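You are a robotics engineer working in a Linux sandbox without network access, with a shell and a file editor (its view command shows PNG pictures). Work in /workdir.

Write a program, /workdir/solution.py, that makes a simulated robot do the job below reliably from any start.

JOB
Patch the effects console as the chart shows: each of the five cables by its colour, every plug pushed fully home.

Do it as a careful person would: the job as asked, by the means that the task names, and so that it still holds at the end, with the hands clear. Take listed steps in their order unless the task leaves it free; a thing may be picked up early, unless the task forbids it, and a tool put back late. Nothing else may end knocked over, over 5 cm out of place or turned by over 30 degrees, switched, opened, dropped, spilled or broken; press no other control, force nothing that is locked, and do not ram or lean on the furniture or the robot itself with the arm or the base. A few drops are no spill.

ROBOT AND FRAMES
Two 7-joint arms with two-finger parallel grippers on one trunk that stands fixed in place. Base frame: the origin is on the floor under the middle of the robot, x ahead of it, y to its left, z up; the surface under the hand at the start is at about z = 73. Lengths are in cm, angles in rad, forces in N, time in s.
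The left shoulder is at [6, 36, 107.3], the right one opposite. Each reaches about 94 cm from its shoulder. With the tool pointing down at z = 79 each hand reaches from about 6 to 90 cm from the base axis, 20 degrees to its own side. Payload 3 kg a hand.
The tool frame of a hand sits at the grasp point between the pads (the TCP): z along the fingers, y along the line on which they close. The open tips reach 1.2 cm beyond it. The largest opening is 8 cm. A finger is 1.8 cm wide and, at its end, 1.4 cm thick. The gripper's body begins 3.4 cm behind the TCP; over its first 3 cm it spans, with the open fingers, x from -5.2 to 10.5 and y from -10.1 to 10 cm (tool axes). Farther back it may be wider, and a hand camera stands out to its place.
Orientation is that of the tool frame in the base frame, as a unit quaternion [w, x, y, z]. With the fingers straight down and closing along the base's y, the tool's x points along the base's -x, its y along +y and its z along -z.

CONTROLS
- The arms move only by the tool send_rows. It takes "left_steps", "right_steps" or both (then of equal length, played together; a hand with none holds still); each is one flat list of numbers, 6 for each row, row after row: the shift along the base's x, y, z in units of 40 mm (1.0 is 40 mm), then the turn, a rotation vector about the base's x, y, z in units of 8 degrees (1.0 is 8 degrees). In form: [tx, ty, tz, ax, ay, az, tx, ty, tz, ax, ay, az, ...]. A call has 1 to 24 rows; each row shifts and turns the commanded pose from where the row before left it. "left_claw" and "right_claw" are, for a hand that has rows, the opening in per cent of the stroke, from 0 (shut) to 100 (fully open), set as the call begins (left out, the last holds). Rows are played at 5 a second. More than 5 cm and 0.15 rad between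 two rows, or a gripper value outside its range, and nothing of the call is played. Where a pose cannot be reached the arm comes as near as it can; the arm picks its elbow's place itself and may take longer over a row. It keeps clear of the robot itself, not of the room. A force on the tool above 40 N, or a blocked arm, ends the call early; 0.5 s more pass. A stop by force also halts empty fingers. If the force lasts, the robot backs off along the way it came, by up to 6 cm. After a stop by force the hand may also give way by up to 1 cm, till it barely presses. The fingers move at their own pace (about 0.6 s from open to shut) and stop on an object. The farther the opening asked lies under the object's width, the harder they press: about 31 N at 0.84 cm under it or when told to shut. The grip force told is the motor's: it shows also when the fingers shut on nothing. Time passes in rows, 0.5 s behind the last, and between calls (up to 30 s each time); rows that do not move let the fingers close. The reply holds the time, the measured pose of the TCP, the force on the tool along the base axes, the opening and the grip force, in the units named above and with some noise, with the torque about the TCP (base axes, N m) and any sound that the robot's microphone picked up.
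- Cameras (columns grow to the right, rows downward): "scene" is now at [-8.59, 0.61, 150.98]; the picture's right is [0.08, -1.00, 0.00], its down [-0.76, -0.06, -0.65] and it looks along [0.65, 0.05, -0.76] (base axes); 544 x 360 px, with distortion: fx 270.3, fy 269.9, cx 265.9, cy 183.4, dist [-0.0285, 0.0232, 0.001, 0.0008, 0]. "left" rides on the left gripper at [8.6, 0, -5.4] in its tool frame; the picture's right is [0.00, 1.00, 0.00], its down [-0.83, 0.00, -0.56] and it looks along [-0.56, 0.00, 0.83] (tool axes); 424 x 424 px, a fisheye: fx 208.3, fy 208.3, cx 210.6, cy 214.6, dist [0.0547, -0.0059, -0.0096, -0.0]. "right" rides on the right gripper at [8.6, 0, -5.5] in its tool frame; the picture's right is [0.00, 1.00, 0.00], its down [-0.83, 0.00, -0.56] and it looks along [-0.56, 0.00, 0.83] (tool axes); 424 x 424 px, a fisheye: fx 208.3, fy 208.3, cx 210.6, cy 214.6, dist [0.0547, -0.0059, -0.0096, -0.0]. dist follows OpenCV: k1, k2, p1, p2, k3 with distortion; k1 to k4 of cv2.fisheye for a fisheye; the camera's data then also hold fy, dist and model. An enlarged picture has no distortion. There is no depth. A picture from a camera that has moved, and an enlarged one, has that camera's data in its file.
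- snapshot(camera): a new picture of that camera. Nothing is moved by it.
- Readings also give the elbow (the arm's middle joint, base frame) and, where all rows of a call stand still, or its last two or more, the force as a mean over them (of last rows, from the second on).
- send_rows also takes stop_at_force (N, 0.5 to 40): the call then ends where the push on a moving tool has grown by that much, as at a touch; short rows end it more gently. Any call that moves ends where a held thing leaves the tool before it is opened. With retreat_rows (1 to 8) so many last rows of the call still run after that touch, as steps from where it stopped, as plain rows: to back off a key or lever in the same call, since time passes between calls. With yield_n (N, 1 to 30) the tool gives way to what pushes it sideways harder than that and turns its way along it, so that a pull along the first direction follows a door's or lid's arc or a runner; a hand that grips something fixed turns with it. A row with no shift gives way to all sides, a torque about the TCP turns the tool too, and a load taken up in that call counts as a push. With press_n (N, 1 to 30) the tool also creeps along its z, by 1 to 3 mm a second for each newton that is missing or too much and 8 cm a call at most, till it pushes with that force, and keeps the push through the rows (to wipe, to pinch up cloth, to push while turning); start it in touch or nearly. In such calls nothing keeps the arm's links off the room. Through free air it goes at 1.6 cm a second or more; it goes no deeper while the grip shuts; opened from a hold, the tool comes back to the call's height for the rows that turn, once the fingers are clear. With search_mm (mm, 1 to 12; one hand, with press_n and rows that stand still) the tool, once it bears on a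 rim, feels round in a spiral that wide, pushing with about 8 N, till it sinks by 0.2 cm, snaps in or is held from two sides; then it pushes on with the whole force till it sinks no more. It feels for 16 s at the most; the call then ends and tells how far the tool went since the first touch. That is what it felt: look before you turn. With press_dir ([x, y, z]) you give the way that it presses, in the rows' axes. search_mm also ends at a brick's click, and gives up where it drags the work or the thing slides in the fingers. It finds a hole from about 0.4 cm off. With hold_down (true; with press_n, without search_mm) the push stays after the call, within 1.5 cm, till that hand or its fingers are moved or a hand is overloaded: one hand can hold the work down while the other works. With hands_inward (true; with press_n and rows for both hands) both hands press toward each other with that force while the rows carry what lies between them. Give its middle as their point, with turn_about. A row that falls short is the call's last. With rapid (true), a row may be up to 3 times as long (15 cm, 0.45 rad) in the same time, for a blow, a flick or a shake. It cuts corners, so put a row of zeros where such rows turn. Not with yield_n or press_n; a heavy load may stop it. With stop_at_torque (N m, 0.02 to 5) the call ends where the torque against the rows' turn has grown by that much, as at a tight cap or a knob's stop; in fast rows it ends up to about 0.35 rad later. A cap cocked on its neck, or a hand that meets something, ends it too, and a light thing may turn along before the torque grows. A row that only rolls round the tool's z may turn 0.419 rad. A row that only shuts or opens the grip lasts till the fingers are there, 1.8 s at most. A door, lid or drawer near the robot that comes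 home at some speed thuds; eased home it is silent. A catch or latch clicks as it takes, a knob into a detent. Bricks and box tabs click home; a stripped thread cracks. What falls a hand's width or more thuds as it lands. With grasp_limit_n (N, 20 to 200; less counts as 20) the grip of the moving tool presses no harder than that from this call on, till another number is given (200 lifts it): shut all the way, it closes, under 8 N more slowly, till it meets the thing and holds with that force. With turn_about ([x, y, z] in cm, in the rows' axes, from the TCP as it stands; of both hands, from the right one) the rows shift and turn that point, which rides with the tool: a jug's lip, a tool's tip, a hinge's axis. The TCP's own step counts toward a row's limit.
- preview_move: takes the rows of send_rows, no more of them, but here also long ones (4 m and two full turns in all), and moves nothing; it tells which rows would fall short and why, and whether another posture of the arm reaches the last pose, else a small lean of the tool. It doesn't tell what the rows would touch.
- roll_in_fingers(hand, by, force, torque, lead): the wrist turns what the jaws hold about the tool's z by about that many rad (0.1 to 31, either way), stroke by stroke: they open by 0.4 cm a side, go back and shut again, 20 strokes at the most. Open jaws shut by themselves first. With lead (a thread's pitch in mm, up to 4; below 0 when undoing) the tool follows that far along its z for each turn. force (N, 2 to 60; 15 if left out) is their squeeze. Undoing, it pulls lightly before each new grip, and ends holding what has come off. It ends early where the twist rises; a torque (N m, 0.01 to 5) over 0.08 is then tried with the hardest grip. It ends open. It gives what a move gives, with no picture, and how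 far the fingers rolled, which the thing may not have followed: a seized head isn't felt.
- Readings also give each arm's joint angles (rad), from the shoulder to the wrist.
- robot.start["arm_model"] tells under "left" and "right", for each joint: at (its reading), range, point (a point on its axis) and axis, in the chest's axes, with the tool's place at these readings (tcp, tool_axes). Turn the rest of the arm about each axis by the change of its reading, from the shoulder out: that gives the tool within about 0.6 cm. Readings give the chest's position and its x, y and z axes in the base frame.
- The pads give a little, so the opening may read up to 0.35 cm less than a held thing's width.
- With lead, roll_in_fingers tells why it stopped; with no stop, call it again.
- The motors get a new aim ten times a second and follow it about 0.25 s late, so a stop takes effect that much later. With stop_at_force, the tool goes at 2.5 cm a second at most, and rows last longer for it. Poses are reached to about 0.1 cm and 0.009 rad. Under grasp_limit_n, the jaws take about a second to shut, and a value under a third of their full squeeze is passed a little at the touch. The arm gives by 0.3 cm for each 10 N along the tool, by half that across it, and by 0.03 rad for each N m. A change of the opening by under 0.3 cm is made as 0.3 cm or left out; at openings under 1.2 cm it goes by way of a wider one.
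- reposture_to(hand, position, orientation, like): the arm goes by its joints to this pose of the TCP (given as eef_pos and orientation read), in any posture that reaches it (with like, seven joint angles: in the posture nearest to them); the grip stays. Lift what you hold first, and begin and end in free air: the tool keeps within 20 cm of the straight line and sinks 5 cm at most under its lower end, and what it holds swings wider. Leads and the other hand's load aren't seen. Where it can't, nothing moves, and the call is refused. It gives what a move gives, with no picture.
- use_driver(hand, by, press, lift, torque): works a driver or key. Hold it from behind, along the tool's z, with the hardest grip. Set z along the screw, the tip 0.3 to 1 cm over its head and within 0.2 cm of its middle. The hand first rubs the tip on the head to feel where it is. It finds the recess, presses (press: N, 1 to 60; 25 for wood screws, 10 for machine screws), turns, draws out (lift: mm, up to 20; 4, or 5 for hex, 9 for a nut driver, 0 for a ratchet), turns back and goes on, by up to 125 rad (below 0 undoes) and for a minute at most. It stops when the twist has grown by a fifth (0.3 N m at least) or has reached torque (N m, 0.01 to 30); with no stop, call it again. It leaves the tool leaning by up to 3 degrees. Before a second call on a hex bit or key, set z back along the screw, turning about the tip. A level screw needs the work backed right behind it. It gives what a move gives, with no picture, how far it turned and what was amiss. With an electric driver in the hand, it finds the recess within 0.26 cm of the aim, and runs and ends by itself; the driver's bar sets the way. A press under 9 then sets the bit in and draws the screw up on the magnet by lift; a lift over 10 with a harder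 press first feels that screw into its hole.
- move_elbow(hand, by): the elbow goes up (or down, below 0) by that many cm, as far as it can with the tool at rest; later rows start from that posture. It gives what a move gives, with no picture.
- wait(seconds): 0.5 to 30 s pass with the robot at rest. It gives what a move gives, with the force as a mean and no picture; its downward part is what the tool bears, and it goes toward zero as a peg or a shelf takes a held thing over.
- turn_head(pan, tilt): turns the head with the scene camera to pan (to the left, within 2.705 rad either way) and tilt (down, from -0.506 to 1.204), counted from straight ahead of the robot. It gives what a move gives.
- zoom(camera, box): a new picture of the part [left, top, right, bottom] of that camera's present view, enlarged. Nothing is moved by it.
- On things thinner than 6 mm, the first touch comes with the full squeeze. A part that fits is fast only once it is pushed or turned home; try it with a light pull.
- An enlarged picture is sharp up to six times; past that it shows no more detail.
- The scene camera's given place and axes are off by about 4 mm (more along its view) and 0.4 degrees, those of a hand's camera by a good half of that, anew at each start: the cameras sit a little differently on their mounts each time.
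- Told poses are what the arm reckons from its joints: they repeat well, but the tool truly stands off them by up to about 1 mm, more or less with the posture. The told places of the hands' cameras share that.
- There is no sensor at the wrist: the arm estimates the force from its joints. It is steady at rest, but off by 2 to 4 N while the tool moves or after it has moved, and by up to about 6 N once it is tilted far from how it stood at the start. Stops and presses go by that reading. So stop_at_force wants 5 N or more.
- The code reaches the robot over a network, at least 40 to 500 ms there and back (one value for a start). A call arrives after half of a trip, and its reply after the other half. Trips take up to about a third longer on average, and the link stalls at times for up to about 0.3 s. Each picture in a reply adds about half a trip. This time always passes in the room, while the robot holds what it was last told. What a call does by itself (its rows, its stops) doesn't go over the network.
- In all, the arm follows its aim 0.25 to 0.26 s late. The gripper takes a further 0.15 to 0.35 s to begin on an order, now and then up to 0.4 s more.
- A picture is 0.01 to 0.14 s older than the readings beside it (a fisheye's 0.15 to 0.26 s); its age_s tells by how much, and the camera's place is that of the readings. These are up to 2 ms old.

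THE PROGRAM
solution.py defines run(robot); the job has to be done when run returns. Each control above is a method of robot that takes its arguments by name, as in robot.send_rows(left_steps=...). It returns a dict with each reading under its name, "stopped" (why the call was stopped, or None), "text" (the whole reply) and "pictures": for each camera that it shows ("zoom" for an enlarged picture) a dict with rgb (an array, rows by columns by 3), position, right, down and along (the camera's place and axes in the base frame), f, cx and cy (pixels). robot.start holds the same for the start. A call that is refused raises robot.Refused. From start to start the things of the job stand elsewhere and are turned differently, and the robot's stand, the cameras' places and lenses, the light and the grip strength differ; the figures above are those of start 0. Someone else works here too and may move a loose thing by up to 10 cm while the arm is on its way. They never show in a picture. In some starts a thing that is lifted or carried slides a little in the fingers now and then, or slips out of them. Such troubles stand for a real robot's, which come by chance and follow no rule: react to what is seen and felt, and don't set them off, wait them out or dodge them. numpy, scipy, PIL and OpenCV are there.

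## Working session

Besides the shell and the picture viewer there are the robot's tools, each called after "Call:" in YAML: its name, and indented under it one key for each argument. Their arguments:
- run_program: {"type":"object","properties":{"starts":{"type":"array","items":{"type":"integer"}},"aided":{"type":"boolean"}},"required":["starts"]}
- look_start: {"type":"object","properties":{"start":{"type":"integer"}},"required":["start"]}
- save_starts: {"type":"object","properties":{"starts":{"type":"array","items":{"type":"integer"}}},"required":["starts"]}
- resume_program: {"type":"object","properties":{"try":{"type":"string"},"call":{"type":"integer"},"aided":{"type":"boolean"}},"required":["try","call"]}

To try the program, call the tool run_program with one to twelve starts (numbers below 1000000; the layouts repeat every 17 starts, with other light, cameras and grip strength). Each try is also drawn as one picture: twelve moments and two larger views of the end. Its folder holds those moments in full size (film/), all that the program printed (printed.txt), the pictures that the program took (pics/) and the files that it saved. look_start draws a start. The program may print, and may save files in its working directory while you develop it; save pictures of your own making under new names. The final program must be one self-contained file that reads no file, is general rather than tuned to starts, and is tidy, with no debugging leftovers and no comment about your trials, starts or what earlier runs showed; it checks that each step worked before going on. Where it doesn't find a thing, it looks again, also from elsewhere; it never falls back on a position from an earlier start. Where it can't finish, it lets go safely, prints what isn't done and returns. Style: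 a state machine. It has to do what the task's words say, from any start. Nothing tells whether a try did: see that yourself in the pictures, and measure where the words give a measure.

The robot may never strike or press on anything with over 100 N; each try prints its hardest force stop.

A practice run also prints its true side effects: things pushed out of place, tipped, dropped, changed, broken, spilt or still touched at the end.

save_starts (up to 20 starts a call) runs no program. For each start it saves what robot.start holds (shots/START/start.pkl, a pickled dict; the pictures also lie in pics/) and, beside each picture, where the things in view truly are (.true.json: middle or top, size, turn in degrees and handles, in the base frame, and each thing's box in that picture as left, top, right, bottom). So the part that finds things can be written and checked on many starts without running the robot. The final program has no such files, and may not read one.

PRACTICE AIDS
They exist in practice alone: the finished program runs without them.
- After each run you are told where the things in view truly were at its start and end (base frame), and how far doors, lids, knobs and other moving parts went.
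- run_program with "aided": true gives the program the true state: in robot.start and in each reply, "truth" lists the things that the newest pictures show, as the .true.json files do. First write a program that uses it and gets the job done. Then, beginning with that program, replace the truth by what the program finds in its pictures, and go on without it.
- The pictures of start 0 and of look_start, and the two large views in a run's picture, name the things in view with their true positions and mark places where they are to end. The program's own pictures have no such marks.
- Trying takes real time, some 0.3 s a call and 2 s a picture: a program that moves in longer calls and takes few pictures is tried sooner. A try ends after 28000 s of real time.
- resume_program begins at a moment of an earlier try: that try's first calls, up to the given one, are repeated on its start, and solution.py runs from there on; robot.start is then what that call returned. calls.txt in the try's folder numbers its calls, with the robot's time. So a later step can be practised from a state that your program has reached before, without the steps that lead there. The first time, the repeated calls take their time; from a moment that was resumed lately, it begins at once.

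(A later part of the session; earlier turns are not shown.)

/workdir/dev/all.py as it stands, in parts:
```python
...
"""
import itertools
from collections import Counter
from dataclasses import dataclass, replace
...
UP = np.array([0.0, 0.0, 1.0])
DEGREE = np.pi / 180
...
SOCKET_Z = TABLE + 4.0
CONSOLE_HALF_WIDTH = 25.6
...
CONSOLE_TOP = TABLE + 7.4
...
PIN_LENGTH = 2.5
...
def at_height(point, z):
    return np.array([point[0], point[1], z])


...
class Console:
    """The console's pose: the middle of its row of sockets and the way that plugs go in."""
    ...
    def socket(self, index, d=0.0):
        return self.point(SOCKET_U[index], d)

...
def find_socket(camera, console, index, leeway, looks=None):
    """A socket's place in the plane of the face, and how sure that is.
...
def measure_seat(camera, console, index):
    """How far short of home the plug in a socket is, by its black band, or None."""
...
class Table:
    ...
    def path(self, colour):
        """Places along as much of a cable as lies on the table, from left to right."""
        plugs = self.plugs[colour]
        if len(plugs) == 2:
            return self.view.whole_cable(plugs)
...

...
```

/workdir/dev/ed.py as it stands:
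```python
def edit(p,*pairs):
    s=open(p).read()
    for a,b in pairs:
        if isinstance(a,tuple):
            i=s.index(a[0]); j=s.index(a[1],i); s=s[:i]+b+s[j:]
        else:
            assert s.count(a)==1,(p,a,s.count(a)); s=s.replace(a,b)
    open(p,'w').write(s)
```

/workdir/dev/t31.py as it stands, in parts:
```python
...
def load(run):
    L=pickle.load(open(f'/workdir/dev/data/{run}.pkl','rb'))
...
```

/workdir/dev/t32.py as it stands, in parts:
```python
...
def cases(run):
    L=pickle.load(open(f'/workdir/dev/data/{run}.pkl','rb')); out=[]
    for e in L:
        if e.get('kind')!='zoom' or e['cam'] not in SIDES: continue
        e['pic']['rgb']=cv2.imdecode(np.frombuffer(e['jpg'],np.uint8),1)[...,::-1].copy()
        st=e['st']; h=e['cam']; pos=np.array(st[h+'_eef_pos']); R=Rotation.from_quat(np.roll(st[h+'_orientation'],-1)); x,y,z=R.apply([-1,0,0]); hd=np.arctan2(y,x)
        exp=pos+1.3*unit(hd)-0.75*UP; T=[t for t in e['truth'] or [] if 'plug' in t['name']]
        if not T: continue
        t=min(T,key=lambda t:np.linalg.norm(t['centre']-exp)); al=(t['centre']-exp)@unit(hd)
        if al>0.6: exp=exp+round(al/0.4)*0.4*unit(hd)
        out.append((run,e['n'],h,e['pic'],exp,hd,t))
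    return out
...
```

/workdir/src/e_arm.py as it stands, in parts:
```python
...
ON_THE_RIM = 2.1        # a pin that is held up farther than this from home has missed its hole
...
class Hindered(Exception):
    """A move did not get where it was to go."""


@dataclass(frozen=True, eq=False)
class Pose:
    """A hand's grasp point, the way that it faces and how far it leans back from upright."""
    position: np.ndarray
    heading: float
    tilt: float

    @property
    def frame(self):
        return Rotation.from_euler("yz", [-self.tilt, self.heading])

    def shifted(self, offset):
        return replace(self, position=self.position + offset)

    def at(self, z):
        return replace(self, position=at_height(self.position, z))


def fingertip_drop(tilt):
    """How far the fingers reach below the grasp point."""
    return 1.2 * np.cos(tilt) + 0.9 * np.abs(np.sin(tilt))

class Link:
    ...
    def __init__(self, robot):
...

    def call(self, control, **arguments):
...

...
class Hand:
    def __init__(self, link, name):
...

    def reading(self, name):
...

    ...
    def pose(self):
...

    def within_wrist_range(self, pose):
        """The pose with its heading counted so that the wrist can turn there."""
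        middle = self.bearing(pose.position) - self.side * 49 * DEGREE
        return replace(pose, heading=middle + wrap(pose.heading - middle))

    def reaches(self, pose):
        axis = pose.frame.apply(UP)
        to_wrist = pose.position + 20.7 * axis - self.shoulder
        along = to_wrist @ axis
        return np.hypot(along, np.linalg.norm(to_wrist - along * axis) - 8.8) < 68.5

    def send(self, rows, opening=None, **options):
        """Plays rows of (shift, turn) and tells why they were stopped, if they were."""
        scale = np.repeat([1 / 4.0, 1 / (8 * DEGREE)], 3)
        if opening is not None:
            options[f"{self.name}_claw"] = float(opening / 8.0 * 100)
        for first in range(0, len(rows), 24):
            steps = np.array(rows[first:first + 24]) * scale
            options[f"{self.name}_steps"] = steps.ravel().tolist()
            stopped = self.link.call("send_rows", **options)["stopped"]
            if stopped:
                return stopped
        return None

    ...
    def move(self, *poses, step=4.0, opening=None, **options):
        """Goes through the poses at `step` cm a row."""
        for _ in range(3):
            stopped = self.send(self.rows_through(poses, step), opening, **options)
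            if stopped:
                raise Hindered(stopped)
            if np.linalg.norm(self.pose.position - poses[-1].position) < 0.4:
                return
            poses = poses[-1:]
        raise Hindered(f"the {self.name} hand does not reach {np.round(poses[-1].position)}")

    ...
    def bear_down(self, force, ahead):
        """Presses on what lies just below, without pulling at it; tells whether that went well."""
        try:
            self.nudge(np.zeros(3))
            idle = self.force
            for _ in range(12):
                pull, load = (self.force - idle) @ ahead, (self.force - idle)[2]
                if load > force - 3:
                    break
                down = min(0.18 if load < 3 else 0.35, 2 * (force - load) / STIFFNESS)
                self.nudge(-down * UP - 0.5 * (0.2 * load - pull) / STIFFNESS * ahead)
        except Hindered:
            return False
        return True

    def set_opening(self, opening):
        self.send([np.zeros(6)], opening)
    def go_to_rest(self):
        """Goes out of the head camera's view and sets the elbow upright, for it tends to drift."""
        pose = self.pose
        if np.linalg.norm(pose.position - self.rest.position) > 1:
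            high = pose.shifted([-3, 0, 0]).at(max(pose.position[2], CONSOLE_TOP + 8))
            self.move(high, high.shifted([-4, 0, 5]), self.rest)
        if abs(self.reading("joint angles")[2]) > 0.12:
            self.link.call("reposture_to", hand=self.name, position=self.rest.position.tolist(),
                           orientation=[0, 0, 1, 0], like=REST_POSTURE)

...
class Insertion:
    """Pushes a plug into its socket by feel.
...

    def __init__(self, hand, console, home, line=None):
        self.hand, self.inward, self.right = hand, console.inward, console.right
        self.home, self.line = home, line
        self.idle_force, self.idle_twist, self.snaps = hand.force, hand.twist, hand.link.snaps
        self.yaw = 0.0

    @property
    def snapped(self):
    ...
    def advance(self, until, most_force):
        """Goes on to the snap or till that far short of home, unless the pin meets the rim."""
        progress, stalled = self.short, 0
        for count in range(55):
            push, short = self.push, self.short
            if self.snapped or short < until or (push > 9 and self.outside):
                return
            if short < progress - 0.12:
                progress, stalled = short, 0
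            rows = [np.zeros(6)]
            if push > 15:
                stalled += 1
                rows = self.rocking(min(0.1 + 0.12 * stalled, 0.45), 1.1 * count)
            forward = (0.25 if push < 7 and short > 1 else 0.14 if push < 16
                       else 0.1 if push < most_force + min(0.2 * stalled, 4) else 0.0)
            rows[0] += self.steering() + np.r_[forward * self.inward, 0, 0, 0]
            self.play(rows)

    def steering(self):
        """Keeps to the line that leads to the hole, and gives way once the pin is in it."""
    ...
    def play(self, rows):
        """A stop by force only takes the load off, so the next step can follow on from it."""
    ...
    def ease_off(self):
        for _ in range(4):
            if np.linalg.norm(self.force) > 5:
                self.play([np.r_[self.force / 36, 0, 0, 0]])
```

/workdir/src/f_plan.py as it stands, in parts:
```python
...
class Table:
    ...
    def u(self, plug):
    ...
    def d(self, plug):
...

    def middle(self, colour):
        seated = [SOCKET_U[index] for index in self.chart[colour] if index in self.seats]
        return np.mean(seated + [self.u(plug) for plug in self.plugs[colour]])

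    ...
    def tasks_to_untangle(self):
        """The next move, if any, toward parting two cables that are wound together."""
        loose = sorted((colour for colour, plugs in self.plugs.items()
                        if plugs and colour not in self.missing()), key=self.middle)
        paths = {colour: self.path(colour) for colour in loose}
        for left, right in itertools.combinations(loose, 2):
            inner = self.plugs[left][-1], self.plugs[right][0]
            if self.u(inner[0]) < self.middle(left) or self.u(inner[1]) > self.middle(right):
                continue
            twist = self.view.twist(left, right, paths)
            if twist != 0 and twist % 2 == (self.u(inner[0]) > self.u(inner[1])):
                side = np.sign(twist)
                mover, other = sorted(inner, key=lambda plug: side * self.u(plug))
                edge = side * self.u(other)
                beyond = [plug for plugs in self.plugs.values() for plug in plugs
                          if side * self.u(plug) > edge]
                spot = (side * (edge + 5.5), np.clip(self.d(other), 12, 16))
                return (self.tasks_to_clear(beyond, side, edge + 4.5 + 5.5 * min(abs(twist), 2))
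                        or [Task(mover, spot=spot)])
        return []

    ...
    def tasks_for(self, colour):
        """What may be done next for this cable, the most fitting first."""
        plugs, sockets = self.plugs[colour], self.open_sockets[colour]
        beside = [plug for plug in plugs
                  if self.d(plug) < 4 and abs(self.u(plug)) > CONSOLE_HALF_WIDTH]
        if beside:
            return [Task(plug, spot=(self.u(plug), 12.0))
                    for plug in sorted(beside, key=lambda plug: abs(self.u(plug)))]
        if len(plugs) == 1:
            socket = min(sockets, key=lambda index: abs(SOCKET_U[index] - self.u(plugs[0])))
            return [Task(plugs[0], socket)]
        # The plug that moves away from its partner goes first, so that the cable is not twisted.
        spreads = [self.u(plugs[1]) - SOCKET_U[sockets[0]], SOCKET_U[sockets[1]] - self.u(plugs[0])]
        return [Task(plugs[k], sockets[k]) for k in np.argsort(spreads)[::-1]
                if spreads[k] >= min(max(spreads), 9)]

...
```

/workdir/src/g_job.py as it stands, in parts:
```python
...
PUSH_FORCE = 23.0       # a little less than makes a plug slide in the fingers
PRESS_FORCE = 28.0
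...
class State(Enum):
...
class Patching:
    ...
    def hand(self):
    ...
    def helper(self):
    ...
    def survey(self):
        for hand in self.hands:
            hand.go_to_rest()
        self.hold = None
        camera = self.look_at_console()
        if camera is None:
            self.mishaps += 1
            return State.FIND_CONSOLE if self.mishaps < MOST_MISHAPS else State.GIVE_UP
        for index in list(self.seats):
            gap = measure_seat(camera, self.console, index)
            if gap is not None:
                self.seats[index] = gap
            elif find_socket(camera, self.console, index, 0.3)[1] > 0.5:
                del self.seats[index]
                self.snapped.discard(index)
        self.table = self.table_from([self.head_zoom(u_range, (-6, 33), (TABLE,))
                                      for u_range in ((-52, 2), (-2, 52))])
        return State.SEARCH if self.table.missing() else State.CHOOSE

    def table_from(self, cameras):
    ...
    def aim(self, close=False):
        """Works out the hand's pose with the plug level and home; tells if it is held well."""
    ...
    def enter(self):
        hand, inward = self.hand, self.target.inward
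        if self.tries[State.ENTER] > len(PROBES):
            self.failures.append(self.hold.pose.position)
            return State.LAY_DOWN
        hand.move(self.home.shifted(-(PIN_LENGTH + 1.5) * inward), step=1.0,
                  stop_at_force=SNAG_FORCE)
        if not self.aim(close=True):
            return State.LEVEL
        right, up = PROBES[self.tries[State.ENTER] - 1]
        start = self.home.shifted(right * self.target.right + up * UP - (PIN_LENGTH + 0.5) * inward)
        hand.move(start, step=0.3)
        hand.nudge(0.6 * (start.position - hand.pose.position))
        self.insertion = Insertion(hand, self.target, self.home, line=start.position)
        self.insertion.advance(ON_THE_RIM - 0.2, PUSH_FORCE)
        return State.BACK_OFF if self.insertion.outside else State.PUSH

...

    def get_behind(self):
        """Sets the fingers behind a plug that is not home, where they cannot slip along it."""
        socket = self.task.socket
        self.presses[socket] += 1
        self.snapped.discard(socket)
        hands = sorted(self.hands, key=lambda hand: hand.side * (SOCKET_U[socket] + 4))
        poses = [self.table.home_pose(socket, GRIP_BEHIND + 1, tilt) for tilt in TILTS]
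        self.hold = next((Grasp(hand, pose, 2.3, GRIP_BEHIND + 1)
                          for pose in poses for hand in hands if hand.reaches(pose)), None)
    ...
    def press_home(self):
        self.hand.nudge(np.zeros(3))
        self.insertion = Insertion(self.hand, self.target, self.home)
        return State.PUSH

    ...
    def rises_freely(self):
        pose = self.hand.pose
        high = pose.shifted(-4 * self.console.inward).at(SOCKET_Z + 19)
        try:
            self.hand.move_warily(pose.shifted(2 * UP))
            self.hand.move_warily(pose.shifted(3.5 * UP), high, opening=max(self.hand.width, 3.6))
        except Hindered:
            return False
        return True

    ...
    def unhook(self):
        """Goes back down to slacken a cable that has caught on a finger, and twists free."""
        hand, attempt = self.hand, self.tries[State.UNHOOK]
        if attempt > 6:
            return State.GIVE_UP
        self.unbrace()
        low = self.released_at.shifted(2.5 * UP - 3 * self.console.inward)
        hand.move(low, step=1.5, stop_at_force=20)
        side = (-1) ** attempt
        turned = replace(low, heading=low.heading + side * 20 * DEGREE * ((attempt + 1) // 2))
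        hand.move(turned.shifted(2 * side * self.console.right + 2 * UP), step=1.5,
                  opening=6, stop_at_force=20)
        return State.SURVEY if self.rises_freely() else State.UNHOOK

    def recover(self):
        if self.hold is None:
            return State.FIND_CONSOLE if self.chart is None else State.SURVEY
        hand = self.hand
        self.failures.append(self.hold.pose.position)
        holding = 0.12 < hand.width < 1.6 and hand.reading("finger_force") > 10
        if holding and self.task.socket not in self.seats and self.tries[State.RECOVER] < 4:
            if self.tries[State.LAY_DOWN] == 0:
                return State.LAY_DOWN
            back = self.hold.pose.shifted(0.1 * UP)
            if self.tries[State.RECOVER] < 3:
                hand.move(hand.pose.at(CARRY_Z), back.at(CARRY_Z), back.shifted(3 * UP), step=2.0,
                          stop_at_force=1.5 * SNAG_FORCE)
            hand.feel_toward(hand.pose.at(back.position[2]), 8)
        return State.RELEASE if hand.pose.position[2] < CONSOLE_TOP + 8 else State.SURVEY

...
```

View /tmp/m.png

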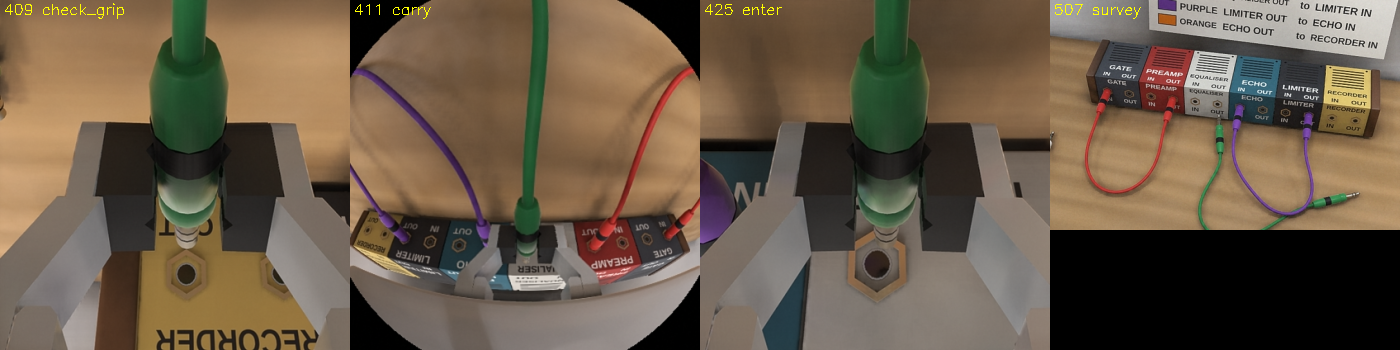

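```bash
cd /workdir; cat dev/aimstat.py | head -40; python - <<'EOF'
import pickle,numpy as np,sys
sys.path.insert(0,'dev')
from all import *
L=pickle.load(open('dev/data/036_start114.pkl','rb'))
for e in L:
    if e['n'] in(411,425) and 'pic' in e:
        print(e['n'],e['st']['right_eef_pos'],e['st']['right_orientation'],[(t['name'],t['centre'],t.get('yaw'),t.get('tilt')) for t in e['truth'] if 'green patch plug' in t['name'] or 'console' in t['name']])
T=[e for e in L if e['state']=='table' and e['n']<410][-1]; con=Console(*T['console']); print(con.socket(5),con.heading/DEGREE)
EOF
```

```text
import re,sys,glob,numpy as np
rows=[]
for run in sys.argv[1:]:
  for f in sorted(glob.glob(f'/workdir/runs/{run}_start*/notes.txt')):
    held=None; hand=None; out=[]
    for l in open(f):
        m=re.search(r'-> GRASP .* (left|right) at',l)
        if m: hand=m.group(1); n=0
        m=re.search(r'held \d+ \w+ \[(.*?)\] pitch (\S+) yaw (\S+) \| hex \[(.*?)\]',l)
        if m: held=eval(m.group(1)),float(m.group(2)),eval(m.group(4))
        if ' enter -> ' in l: n+=1
        if ' enter -> PUSH' in l:
            t=np.array([[float(x) for x in re.split('[,|]',s)] for s in re.findall(r'\[([-\d.,]+\|[-\d,]+)\]',l)])
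            e=t[-3:].mean(0)
            out.append((hand[0],n,held[1],*held[2],e[1],e[2],e[4],e[5]))
    print(f.split('/')[-2])
    for h in 'lr':
        o=np.array([x[1:] for x in out if x[0]==h])
        if len(o): 
            print(' ',h,'tries',o[:,0].astype(int).tolist(),'hex',o[:,2:4].mean(0).round(2),o[:,2:4].std(0).round(2),'sc min',o[:,4].min(),'in-hex',(o[:,5:7]-o[:,2:4]).mean(0).round(2),(o[:,5:7]-o[:,2:4]).std(0).round(2),'F',o[:,7:].mean(0).round(1))
            rows+=o.tolist()
o=np.array(rows); print(len(o),'in',o[:,5:7].mean(0).round(3),o[:,5:7].std(0).round(3),'in-hex',(o[:,5:7]-o[:,2:4]).mean(0).round(3),(o[:,5:7]-o[:,2:4]).std(0).round(3))
411 [57.45, 15.45, 80.79] [0.09, -0.017, 0.996, 0.0] [('green patch plug', [58.5, 15.5, 79.9], -88.0, 90), ('green patch plug', [52.7, -7.1, 73.7], -146.0, 90), ('effects console', [72.2, 14.0, 76.7], -88.0, 0)]
425 [60.38, 15.81, 77.72] [0.09, -0.017, 0.996, 0.004] [('green patch plug', [61.5, 15.9, 76.9], -88.0, 90), ('green patch plug', [52.9, -6.8, 73.7], -148.0, 90), ('effects console', [72.2, 14.0, 76.7], -88.0, 0)]
[66.75815762 15.74885628 76.99883133] 2.1484837987682366
```

```bash
cd /workdir; cat > /tmp/e3.py <<'EOF'
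import sys; sys.path.insert(0,'/workdir/dev')
from ed import edit
edit('/workdir/src/e_arm.py',
('''    """A move did not get where it was to go."""
''','''    """A move did not get where it was to go."""


class OutOfReach(Hindered):
    """Nothing was in the way, but the arm could not take up the pose."""
'''),
('''        return replace(self, position=at_height(self.position, z))
''','''        return replace(self, position=at_height(self.position, z))

    def drawn_back(self, distance):
        """Up to that much nearer to the robot, but not so near that the arm has to fold up."""
        return self.shifted([-np.clip(self.position[0] - 50, 0, distance), 0, 0])
'''),
(('''    def reaches(self, pose):''','''    def send(self'''),
'''    def stretch(self, pose):
        """How far the wrist is from the shoulder."""
        axis = pose.frame.apply(UP)
        to_wrist = pose.position + 20.7 * axis - self.shoulder
        along = to_wrist @ axis
        return np.hypot(along, np.linalg.norm(to_wrist - along * axis) - 8.8)

    def reaches(self, pose):
        """Whether the arm can take up the pose, and rise from it past the shoulder's height."""
        return self.stretch(pose) < 68.5 and self.stretch(pose.at(self.shoulder[2] - 22)) > 24

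'''),
('''raise Hindered(f"the {self.name} hand does not reach''','''raise OutOfReach(f"the {self.name} hand does not reach'''),
(('''        pose = self.pose
        if np.linalg.norm(pose.position - self.rest.position) > 1:''','''            self.link.call("reposture_to"'''),
'''        if not self.rests:
            high = self.pose.drawn_back(3).at(max(self.pose.position[2], CONSOLE_TOP + 8))
            with contextlib.suppress(OutOfReach):
                self.move(high, high.drawn_back(4).shifted(5 * UP), self.rest)
        if not self.rests or abs(self.reading("joint angles")[2]) > 0.12:
'''),
('''    def within_wrist_range(self, pose):''','''    @property
    def rests(self):
        return np.linalg.norm(self.pose.position - self.rest.position) < 1

    def within_wrist_range(self, pose):'''),
('''    def __init__(self, hand, console, home, line=None):
        self.hand, self.inward, self.right = hand, console.inward, console.right
        self.home, self.line = home, line
        self.idle_force, self.idle_twist, self.snaps = hand.force, hand.twist, hand.link.snaps
        self.yaw = 0.0
''','''    def __init__(self, hand, helper, console, home, line=None):
        self.hand, self.helper, self.home, self.line = hand, helper, home, line
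        self.inward, self.right = console.inward, console.right
        self.idle_force, self.idle_twist, self.load = hand.force, hand.twist, helper.force[2]
        self.snaps, self.yaw = hand.link.snaps, 0.0
'''),
('''    @property
    def force(self):
        return self.hand.force - self.idle_force
''','''    @property
    def unbraced(self):
        return self.helper.force[2] < self.load - 15

    @property
    def disturbed(self):
        """Whether the console has got away from the helping hand, or the plug from its line."""
        offset = self.hand.pose.position - self.home.position
        return self.unbraced or np.hypot(offset @ self.right, offset[2]) > 0.55

    @property
    def force(self):
        return self.hand.force - self.idle_force
'''),
('''        """Goes on to the snap or till that far short of home, unless the pin meets the rim."""''',
 '''        """Goes on to the snap or till that far short of home, unless something goes amiss."""'''),
('''            if self.snapped or short < until or (push > 9 and self.outside):''','''            if self.snapped or short < until or self.disturbed or (push > 9 and self.outside):'''),
('''                self.play([np.r_[self.force / 36, 0, 0, 0]])
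''','''                self.play([np.r_[self.force / 36, 0, 0, 0]])

    def withdraw(self):
        for _ in range(20):
            if self.short < PIN_LENGTH + 0.5:
                self.play([self.steering() - np.r_[0.35 * self.inward, 0, 0, 0]])
'''),
)
edit('/workdir/src/a_base.py',('import itertools\n','import contextlib\nimport itertools\n'))
edit('/workdir/src/f_plan.py',
('''            if self.u(inner[0]) < self.middle(left) or self.u(inner[1]) > self.middle(right):
                continue
''','''            if (self.u(inner[0]) < self.middle(left) or self.u(inner[1]) > self.middle(right)
                    or any(map(self.lies_beside, inner))):
                continue
'''),
('''    def middle(self, colour):''','''    def lies_beside(self, plug):
        return self.d(plug) < 4 and abs(self.u(plug)) > CONSOLE_HALF_WIDTH

    def middle(self, colour):'''),
('''        beside = [plug for plug in plugs
                  if self.d(plug) < 4 and abs(self.u(plug)) > CONSOLE_HALF_WIDTH]
''','''        beside = [plug for plug in plugs if self.lies_beside(plug)]
'''),
)
edit('/workdir/src/g_job.py',
(('''            gap = measure_seat(camera, self.console, index)
''','''        self.table = self.table_from([self.head_zoom'''),
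'''            gap = measure_seat(camera, self.console, index)
            if find_socket(camera, self.console, index, 0.3)[1] > (0.5 if gap is None else 0.6):
                del self.seats[index]
                self.snapped.discard(index)
            elif gap is not None:
                self.seats[index] = gap
'''),
(('''        self.insertion = Insertion(hand, self.target, self.home, line''','''    def get_behind(self):'''),
'''        self.insertion = Insertion(hand, self.helper, self.target, self.home, line=start.position)
        self.insertion.advance(ON_THE_RIM - 0.2, PUSH_FORCE)
        return State.BACK_OFF if self.insertion.outside else State.PUSH

    def back_off(self):
        self.insertion.ease_off()
        self.insertion.withdraw()
        return State.LAY_DOWN if self.insertion.unbraced else State.ENTER

    def push(self):
        insertion, socket, gripped = self.insertion, self.task.socket, self.task.plug is not None
        insertion.advance(-0.8, PUSH_FORCE if gripped else PRESS_FORCE)
        insertion.ease_off()
        self.seats[socket] = max(insertion.short, 0.0)
        if insertion.snapped:
            self.snapped.add(socket)
        elif gripped:
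            # The plug may have slid in the fingers. It is let go only if it will stay in.
            if insertion.disturbed or not self.aim():
                return State.BACK_OFF
            self.seats[socket] = (self.home.position - self.hand.pose.position) @ self.target.inward
            if self.seats[socket] > 1.4:
                return State.BACK_OFF
        return State.RELEASE

'''),
('''Insertion(self.hand, self.target, self.home)''','''Insertion(self.hand, self.helper, self.target, self.home)'''),
('''        high = pose.shifted(-4 * self.console.inward).at(SOCKET_Z + 19)
''','''        high = pose.drawn_back(4).at(SOCKET_Z + 19)
'''),
('''        except Hindered:
            return False
        return True

    # When''','''        except Hindered as trouble:
            return isinstance(trouble, OutOfReach)
        return True

    # When'''),
('''self.released_at.shifted(2.5 * UP - 3 * self.console.inward)''','''self.released_at.drawn_back(3).shifted(2.5 * UP)'''),
('''if holding and self.task.socket not in self.seats and self.tries''','''if holding and self.task.plug is not None and self.tries'''),
)
EOF
python /tmp/e3.py; bash dev/build.sh; awk 'length>100{print FILENAME":"FNR}' src/*; python - <<'EOF'
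import sys; sys.path.insert(0,'/workdir/dev')
from all import *
class L: pass
h=Hand(L,'right')
for tilt in (4,10,18):
    print(tilt,[next(x for x in range(25,70) if h.reaches(Pose(np.array([x,y,74.5]),0,tilt*DEGREE))) for y in (-56,-46,-36,-26,-16)])
print(h.stretch(h.rest), h.stretch(Pose(np.array([42,-36,87.]),0,0)))
EOF
```

```text
1866 solution.py
4 [34, 39, 41, 39, 34]
10 [36, 41, 43, 41, 36]
18 [38, 43, 45, 43, 38]
35.69047117133811 27.202941017470884
```

```bash
cd /workdir; ls; ls src dev; wc -l src/*; cat dev/build.sh
```

```text
dev
pics
runs
shots
solution.py
src
start0
dev:
a.png
aimstat.py
all.py
b.png
brief.sh
build.sh
con.py
data
depth.py
ed.py
exp10.py
exp11.py
exp12.py
exp13.py
exp7.py
exp8.py
exp9.py
geo.py
ins.sh
jumps.py
lib0.py
m.py
m0.png
m1.png
m2.png
mont.py
notes.py
old
pack.py
peaks.py
runlog.py
seats.py
shim.py
show.py
sol_009.py
t1.py
t10.py
t11.py
t12.py
t13.py
t14.py
t15.py
t16.py
t2.py
t20.py
t21.py
t22.py
t23.py
t24.py
t25.py
t26.py
t27.py
t28.py
t3.py
t30.py
t31.py
t32.py
t4.py
t5.py
t6.py
t7.py
t8.py
t9.py
top.py
var1.py

src:
a_base.py
b_console.py
c_table.py
d_held.py
e_arm.py
f_plan.py
g_job.py
  213 src/a_base.py
  210 src/b_console.py
  179 src/c_table.py
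   97 src/d_held.py
  321 src/e_arm.py
  253 src/f_plan.py
  517 src/g_job.py
 1790 total
#!/bin/bash
cd /workdir; cat src/*.py > dev/all.py
if [ "$1" = clean ]; then grep -v '\.last = ' dev/all.py > solution.py; else cat dev/all.py dev/shim.py > solution.py; fi
python -c "import ast;ast.parse(open('solution.py').read())" && wc -l solution.py
```

```bash
cd /workdir; cat src/a_base* src/b_console*
```

```text
"""Patch the effects console as its chart shows.

The head camera finds the console, reads the chart and surveys the cables. Cables that lie
where the next one is to hang are moved aside, so that none ends up under another. A plug is
then taken from the table, aimed at its socket with the hand camera and pushed home while the
other hand holds the console down. The table is surveyed anew after every move.

Lengths are in cm, angles in rad, forces in N. Places near the console are given as
(u, d): u along its face to the robot's right, d in front of its face.
"""
import contextlib
import itertools
from collections import Counter
from dataclasses import dataclass, replace
from enum import Enum, auto

import cv2
import numpy as np
from scipy import ndimage, optimize
from scipy.spatial.transform import Rotation

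UP = np.array([0.0, 0.0, 1.0])
DEGREE = np.pi / 180
TABLE = 73.0

# The console: six modules side by side with two sockets each.
MODULE_RGB = np.array([(72, 78, 92), (175, 45, 42), (185, 185, 180),
                       (40, 115, 135), (42, 42, 48), (215, 185, 85)], np.float32)
SOCKET_U = np.arange(12) * 4.0 - 22.0
SOCKET_Z = TABLE + 4.0
CONSOLE_HALF_WIDTH = 25.6
CONSOLE_DEPTH = 10.4
CONSOLE_TOP = TABLE + 7.4
WALL_D = -13.5
CHART_D = -6.0          # the chart leans on the wall and its foot overhangs the console

# A plug, measured along its axis from its middle.
PLUG_RADIUS = 0.68
PLUG_REAR = -4.2
PLUG_BAND = (-2.215, -1.185)
PLUG_COLLAR = 1.24
PLUG_RINGS = (2.77, 3.28)
PLUG_TIP = 4.05
PIN_LENGTH = 2.5
BAND_MIDDLE = sum(PLUG_BAND) / 2
CABLE_LENGTH = 37

# How each colour differs from the table's wood, as logarithms: red over green, blue over
# green, brightness. Such ratios do not depend on the light or on a camera's colour cast.
TINTS = {"red": (0.9, 0.2, -0.4), "white": (-0.2, 0.27, 0.55), "green": (-1.0, -0.21, -0.34),
         "purple": (0.28, 1.02, -0.16), "orange": (0.37, -0.74, -0.15)}
CHART_HUES = {"red": 0, "orange": 30, "green": 132, "purple": 272}


# ---------------------------------------------------------------------------------- geometry

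def unit(heading):
    """The level direction(s) with the given heading(s)."""
    heading = np.asarray(heading, float)
    return np.stack([np.cos(heading), np.sin(heading), np.zeros_like(heading)], -1)


def wrap(angle):
    return (angle + np.pi) % (2 * np.pi) - np.pi


def at_height(point, z):
    return np.array([point[0], point[1], z])


def apart(a, b):
    """Distance seen from above."""
    return np.linalg.norm(np.asarray(a)[..., :2] - np.asarray(b)[..., :2], axis=-1)


def span(low, high, step):
    return np.arange(low, high + step / 2, step)


def combinations(*axes):
    """All combinations of the given values, one flat array for each axis."""
    return [a.ravel() for a in np.meshgrid(*axes, indexing="ij")]


def lay_out(origins, headings, pattern):
    """The pattern's (ahead, left) points as they lie around each origin and heading."""
    pattern = np.asarray(pattern, float)
    ahead, left = unit(headings)[..., None, :], unit(np.add(headings, np.pi / 2))[..., None, :]
    return np.asarray(origins)[..., None, :] + pattern[:, :1] * ahead + pattern[:, 1:] * left


def patch(ahead, left):
    return list(itertools.product(ahead, left))


def box_distance(x, y, x_range, y_range):
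    """Distance from a rectangle, negative inside."""
    dx = np.maximum(x_range[0] - x, x - x_range[1])
    dy = np.maximum(y_range[0] - y, y - y_range[1])
    return np.hypot(np.maximum(dx, 0), np.maximum(dy, 0)) + np.minimum(np.maximum(dx, dy), 0)


def ramp(value, zero, one):
    return np.clip((value - zero) / (one - zero), 0, 1)


def look_up(image, columns, rows, border=cv2.BORDER_REPLICATE):
    """The image's values between its pixels."""
    shape = np.shape(columns)
    width = shape[-1] if len(shape) > 1 else 1
    maps = [np.asarray(a, np.float32).reshape(-1, width) for a in (columns, rows)]
    parts = [cv2.remap(image, maps[0][k:k + 30000], maps[1][k:k + 30000], cv2.INTER_LINEAR,
                       borderMode=border) for k in range(0, len(maps[0]), 30000)]
    return np.concatenate(parts).reshape(shape + image.shape[2:])


def blur(image, sigma):
    return cv2.GaussianBlur(np.asarray(image, np.float32), (0, 0), sigma)


class Camera:
    """One picture together with the place and lens that it was taken with."""

    def __init__(self, picture, shift=0.0):
        self.data = picture
        self.rgb = np.asarray(picture["rgb"], np.float32)
        self.position = np.asarray(picture["position"], float) + shift
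        self.axes = np.array([picture["right"], picture["down"], picture["along"]], float)
        self.fisheye = picture.get("model") == "fisheye"

    def project(self, points):
        x, y, z = np.moveaxis((np.asarray(points) - self.position) @ self.axes.T, -1, 0)
        k = self.data.get("dist")
        if self.fisheye:
            radius = np.hypot(x, y) + 1e-9
            angle = np.arctan2(radius, z)
            scale = angle * np.polyval([*k[::-1], 1], angle ** 2) / radius
            a, b = x * scale, y * scale
        else:
            a, b = x / np.maximum(z, 1e-3), y / np.maximum(z, 1e-3)
            if k is not None:
                r2 = a * a + b * b
                scale = np.polyval([k[4], k[1], k[0], 1], r2)
                a, b = (a * scale + 2 * k[2] * a * b + k[3] * (r2 + 2 * a * a),
                        b * scale + 2 * k[3] * a * b + k[2] * (r2 + 2 * b * b))
        f = self.data["f"]
        return self.data["cx"] + f * a, self.data["cy"] + self.data.get("fy", f) * b

    def sample(self, points, image=None):
        return look_up(self.rgb if image is None else image, *self.project(points))

    def margin(self, points):
        """How many pixels inside the picture the points lie."""
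        columns, rows = self.project(points)
        height, width = self.rgb.shape[:2]
        if self.fisheye:
            return 0.5 * width - 3 - np.hypot(columns - width / 2, rows - height / 2)
        return -box_distance(columns, rows, (1, width - 2), (1, height - 2))

    def behind_fingers(self, points):
        """Which points a hand's camera may have its own gripper in front of."""
        x, y, z = np.moveaxis((np.asarray(points) - self.position) @ self.axes.T, -1, 0)
        return self.fisheye & ((y > 0.65 * z) | ((y > 0.19 * z) & (np.abs(x) < 0.6 * z)))

    def cast(self, points, origin, normal):
        """Where the lines of sight through the points meet a plane."""
        rays = np.asarray(points) - self.position
        reach = np.sum((origin - self.position) * normal, -1) / np.sum(rays * normal, -1)
        return self.position + rays * reach[..., None]

    def box_around(self, points):
        columns, rows = self.project(points)
        height, width = self.rgb.shape[:2]
        left, top = np.clip(columns.min(), 0, width - 40), np.clip(rows.min(), 0, height - 40)
        right = np.clip(columns.max(), left + 30, width - 1)
        bottom = np.clip(rows.max(), top + 30, height - 1)
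        return [int(left), int(top), int(right) + 1, int(bottom) + 1]


@dataclass(frozen=True, eq=False)
class Console:
    """The console's pose: the middle of its row of sockets and the way that plugs go in."""
    origin: np.ndarray
    heading: float

    @property
    def inward(self):
        return unit(self.heading)

    @property
    def right(self):
        return unit(self.heading - np.pi / 2)

    def point(self, u, d, z=None):
        u, d = np.asarray(u, float)[..., None], np.asarray(d, float)[..., None]
        rise = 0.0 if z is None else np.asarray(z, float)[..., None] - self.origin[2]
        return self.origin + u * self.right - d * self.inward + rise * UP

    def socket(self, index, d=0.0):
        return self.point(SOCKET_U[index], d)

    def local(self, points):
        offset = np.asarray(points) - self.origin
        return offset @ self.right, -(offset @ self.inward)

    def distance(self, points):
        return box_distance(*self.local(points), (-CONSOLE_HALF_WIDTH, CONSOLE_HALF_WIDTH),
                            (-CONSOLE_DEPTH, 0))

    def moved(self, u, d, turn, rise=0.0):
        return Console(self.point(u, d) + rise * UP, self.heading + turn)


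# ------------------------------------------------------------------ seeing console and chart

FACE_STEP = 0.07
HEXAGON_HALF = 17
LOOK_HALF = (30, 41)


def opponent_colours(rgb):
    red, green, blue = np.moveaxis(rgb, -1, 0)
    return np.stack([(red + green + blue) / 6, red - green, (red + green) / 2 - blue],
                    -1).astype(np.float32)


def best_match(rgb, template):
    scores = cv2.matchTemplate(opponent_colours(rgb), opponent_colours(template),
                               cv2.TM_CCOEFF_NORMED)
    row, column = np.unravel_index(scores.argmax(), scores.shape)
    return scores[row, column], row, column


def find_console(camera):
    """The console's rough pose, from the row of module colours on its face and top."""
    step = 0.5
    ahead, right = np.meshgrid(span(45, 105, step), span(-70, 70, step), indexing="ij")
    template = np.tile(np.repeat(MODULE_RGB, 16, 0), (32, 1, 1))
    template[:12] *= 0.7
    best_score, best = 0.6, None
    for heading in span(-40, 40, 2) * DEGREE:
        frame = Console(SOCKET_Z * UP, heading)
        points = frame.point(right, -ahead, CONSOLE_TOP - 0.4)
        score, row, column = best_match(camera.sample(points), template)
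        if score > best_score:
            best_score = score
            best = frame.moved(right[row, column] + 23.75, -ahead[row, column] - 5.75, 0)
    return best


def face_patch(camera, console, centre, half_width, half_height):
    """The console's face around a point, redrawn as seen from straight ahead."""
    u, z = np.meshgrid(*[np.arange(-half, half + 1) * FACE_STEP
                         for half in (half_width, half_height)])
    return camera.sample(centre + u[..., None] * console.right + z[..., None] * UP)


def print_detail(rgb):
    """Lettering and edges, whatever the light."""
    level = np.log(rgb.mean(-1) + 8)
    return np.tanh((blur(level, 1.0) - blur(level, 5.0)) / 0.12)


def hexagon_scores(rgb):
    """How much each place looks like a hexagon ring round a dark hole."""
    face = np.sqrt(rgb)
    x, y = np.meshgrid(*[np.arange(-HEXAGON_HALF, HEXAGON_HALF + 1) * FACE_STEP] * 2)
    hexagon = np.maximum(np.abs(x), np.abs(x) / 2 + np.abs(y) * np.sqrt(0.75))
    inside = np.hypot(x, y) < 1.2
    parts = [inside, blur((hexagon > 0.62) & (hexagon < 0.83), 0.9) * inside,
             blur(np.hypot(x, y) < 0.35, 0.9)]
    basis = np.linalg.qr(np.stack([p.ravel() for p in parts], 1).astype(float))[0]
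    mean, ring, hole = [cv2.filter2D(face, -1, b.reshape(x.shape).astype(np.float32))
                        for b in basis.T]
    spread = cv2.filter2D(face ** 2, -1, inside.astype(np.float32)) - mean ** 2
    scores = (ring ** 2 + hole ** 2).sum(-1) / (spread.sum(-1) + 0.05 * inside.sum())
    return scores[HEXAGON_HALF:-HEXAGON_HALF, HEXAGON_HALF:-HEXAGON_HALF]


def find_socket(camera, console, index, leeway, looks=None):
    """A socket's place in the plane of the face, and how sure that is.

    It is found by its hexagon or, with `looks`, by how its surroundings looked before, which
    also works once it holds a plug.
    """
    expected = console.socket(index)
    wide, high = (int(min(leeway, limit) / FACE_STEP) for limit in (1.9, 3.0))
    if camera.margin(expected) < 3:
        return expected, 0.0
    if looks is None:
        scores = hexagon_scores(face_patch(camera, console, expected,
                                           wide + HEXAGON_HALF, high + HEXAGON_HALF))
    else:
        around = face_patch(camera, console, expected, wide + LOOK_HALF[0], high + LOOK_HALF[1])
        scores = cv2.matchTemplate(print_detail(around), looks[index], cv2.TM_CCOEFF_NORMED)
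    rows, columns = np.indices(scores.shape)
    row, column = np.unravel_index(scores.argmax(), scores.shape)
    weight = np.maximum(scores - 0.8 * scores.max(), 0) + 1e-9
    weight *= np.hypot(rows - row, columns - column) < 3.5
    u, z = np.average(columns, weights=weight) - wide, np.average(rows, weights=weight) - high
    return expected + (u * console.right + z * UP) * FACE_STEP, float(scores.max())


def remember_looks(camera, console):
    """How the face looks around each socket."""
    looks = []
    for index in range(len(SOCKET_U)):
        place, score = find_socket(camera, console, index, 0.3)
        centre = place if score > 0.3 else console.socket(index)
        looks.append(print_detail(face_patch(camera, console, centre, *LOOK_HALF)))
    return looks


def modules_agree(camera, console):
    """Whether the colours along the face match the modules best without a shift by sockets."""
    u, z = np.meshgrid(span(-23, 23, 2), span(-2.5, 1.5, 0.5))
    points = console.point(u, 0, console.origin[2] + z)
    seen = np.flatnonzero((camera.margin(points) > 0).all(0))
    colours = opponent_colours(np.median(camera.sample(points), 0))[seen]
    model = opponent_colours(np.repeat(MODULE_RGB, 4, 0))
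    matches = []
    for shift in (0, -2, 2, -4, 4):
        shifted = model[np.clip(seen + shift, 0, len(model) - 1)]
        matches.append(np.sum((colours - colours.mean(0)) * shifted)
                       / (np.linalg.norm(shifted - shifted.mean(0)) + 1e-6))
    return len(seen) >= 6 and np.argmax(matches) == 0


def fit_console(camera, guess, looks=None):
    """The console's exact pose, from its sockets and a guess, or None.

    A hand's camera may see few sockets, so the guess then counts for more.
    """
    doubts = np.array([0.25, 0.5 * DEGREE, 0.25] if camera.fisheye else [10, 3 * DEGREE, 0.01])
    console = guess
    for leeway, spread in ((3.0, 0.15), (1.0, 0.08), (0.4, 0.06)):
        found = [find_socket(camera, console, index, leeway, looks)
                 for index in range(len(SOCKET_U))]
        clear = [index for index, (_, score) in enumerate(found) if score > 0.3]
        if len(clear) < 3:
            return None
        sights, trust = (np.array([found[index][k] for index in clear]) for k in (0, 1))

        def misses(change):
            moved = console.moved(*change)
            return camera.cast(sights, moved.origin, moved.inward) - moved.socket(clear)

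        def residuals(change):
            moved = console.moved(*change)
            strays = [guess.local(moved.point(np.mean(SOCKET_U[clear]), 0))[1],
                      moved.heading - guess.heading, moved.origin[2] - SOCKET_Z]
            return np.r_[(misses(change) * trust[:, None] / spread).ravel(), strays / doubts]

        change = optimize.least_squares(residuals, np.zeros(4), loss="cauchy",
                                        x_scale=[1, 1, 0.05, 1]).x
        agreeing = np.linalg.norm(misses(change), axis=1) < 0.2
        console = console.moved(*change)
    fit_console.last = (agreeing.sum(), len(clear), np.round(trust, 2))
    return console if agreeing.sum() >= 3 and modules_agree(camera, console) else None


def measure_seat(camera, console, index):
    """How far short of home the plug in a socket is, by its black band, or None."""
    step = 0.03
    ds = span(0.5, 7.5, step)
    facing = camera.position - console.socket(index)
    angles = np.arctan2(facing @ console.right, facing[2]) + span(-36, 36, 9) * DEGREE
    surface = PLUG_RADIUS * (np.cos(angles)[:, None] * UP + np.sin(angles)[:, None] * console.right)
    profile = np.log(camera.sample(console.socket(index, ds)[:, None] + surface).max(-1) + 8)
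    slope = ndimage.gaussian_filter1d(np.median(profile, 1), 0.1 / step, order=1) / step
    half = round((PLUG_BAND[1] - BAND_MIDDLE) / step)
    falls, rises = -slope[:-2 * half], slope[2 * half:]
    gaps = ds[half:-half] - (PLUG_TIP - PIN_LENGTH - BAND_MIDDLE)
    best = np.argmax((falls + rises + np.minimum(falls, rises)) * (gaps > -0.5))
    measure_seat.last = (falls[best], rises[best])
    return float(gaps[best]) if min(falls[best], rises[best]) > 1.2 else None


def read_chart(camera, console):
    """For each colour the two sockets that its arc joins in the chart's drawing, or None."""
    step = 0.1
    u, z = np.meshgrid(span(-42, 42, step), span(CONSOLE_TOP + 8, CONSOLE_TOP + 50, step)[::-1])
    wall = camera.sample(console.point(u, WALL_D, z))
    small = cv2.resize(wall, None, fx=0.25, fy=0.25, interpolation=cv2.INTER_AREA)
    matches = []
    for module in range(12, 24):
        strip = np.tile(np.repeat(MODULE_RGB, module, 0), (module, 1, 1))
        framed = np.pad(strip, ((0, 4), (2, 2), (0, 0)), constant_values=215)
        matches.append((*best_match(small, framed), module))
    score, row, column, module = max(matches)
    if score < 0.6:
        return None
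    size = 4 * module
    centres = np.stack([4 * (column + 2) + (np.arange(12) + 0.5) * size / 2,
                        np.full(12, 4 * row + 0.78 * size)], 1)

    value = wall.max(-1)
    dot = 0.075 * size
    dots = blur(value, 1.6 * dot) - blur(value, 0.6 * dot)
    dots = dots / (blur(value, 1.6 * dot) + 20) * ramp(blur(value, 0.5 * dot), 130, 70)
    shifts = np.stack(combinations(span(-0.2, 0.2, 0.02), span(-0.25, 0.25, 0.02),
                                   span(-0.3, 0.3, 0.03), span(-0.3, 0.3, 0.03)), 1) * size
    rows = centres + shifts[:, None, :2] + shifts[:, None, 2:] * np.linspace(-1, 1, 12)[:, None]
    centres = rows[look_up(dots, rows[..., 0], rows[..., 1]).sum(1).argmax()]

    x, y = np.meshgrid(span(-0.2, 0.2, 0.01) * size, span(0.29, 0.37, 0.02) * size)
    below = look_up(wall, centres[:, :1] + x.ravel(), centres[:, 1:] + y.ravel())
    below = np.clip(below / np.median(below.reshape(-1, 3), 0), 0, 1.5).astype(np.float32)
    hue, saturation, brightness = np.moveaxis(cv2.cvtColor(below, cv2.COLOR_RGB2HSV), -1, 0)
    shares = {colour: np.mean((np.abs(wrap((hue - own) * DEGREE)) < 15 * DEGREE
                               + 15 * DEGREE * (own > 60)) & (saturation > 0.45), 1)
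              for colour, own in CHART_HUES.items()}
    coloured = np.max(list(shares.values()), 0) > 0.06
    shares["white"] = np.mean(brightness < 0.85, 1) * ~coloured
    chart = {}
    for colour, share in shares.items():
        order = np.argsort(-share)
        if share[order[1]] < 0.05 or share[order[2]] > 0.5 * share[order[1]]:
            return None
        chart[colour] = tuple(sorted(int(index) for index in order[:2]))
    return chart if len(set(sum(chart.values(), ()))) == 2 * len(chart) else None
```

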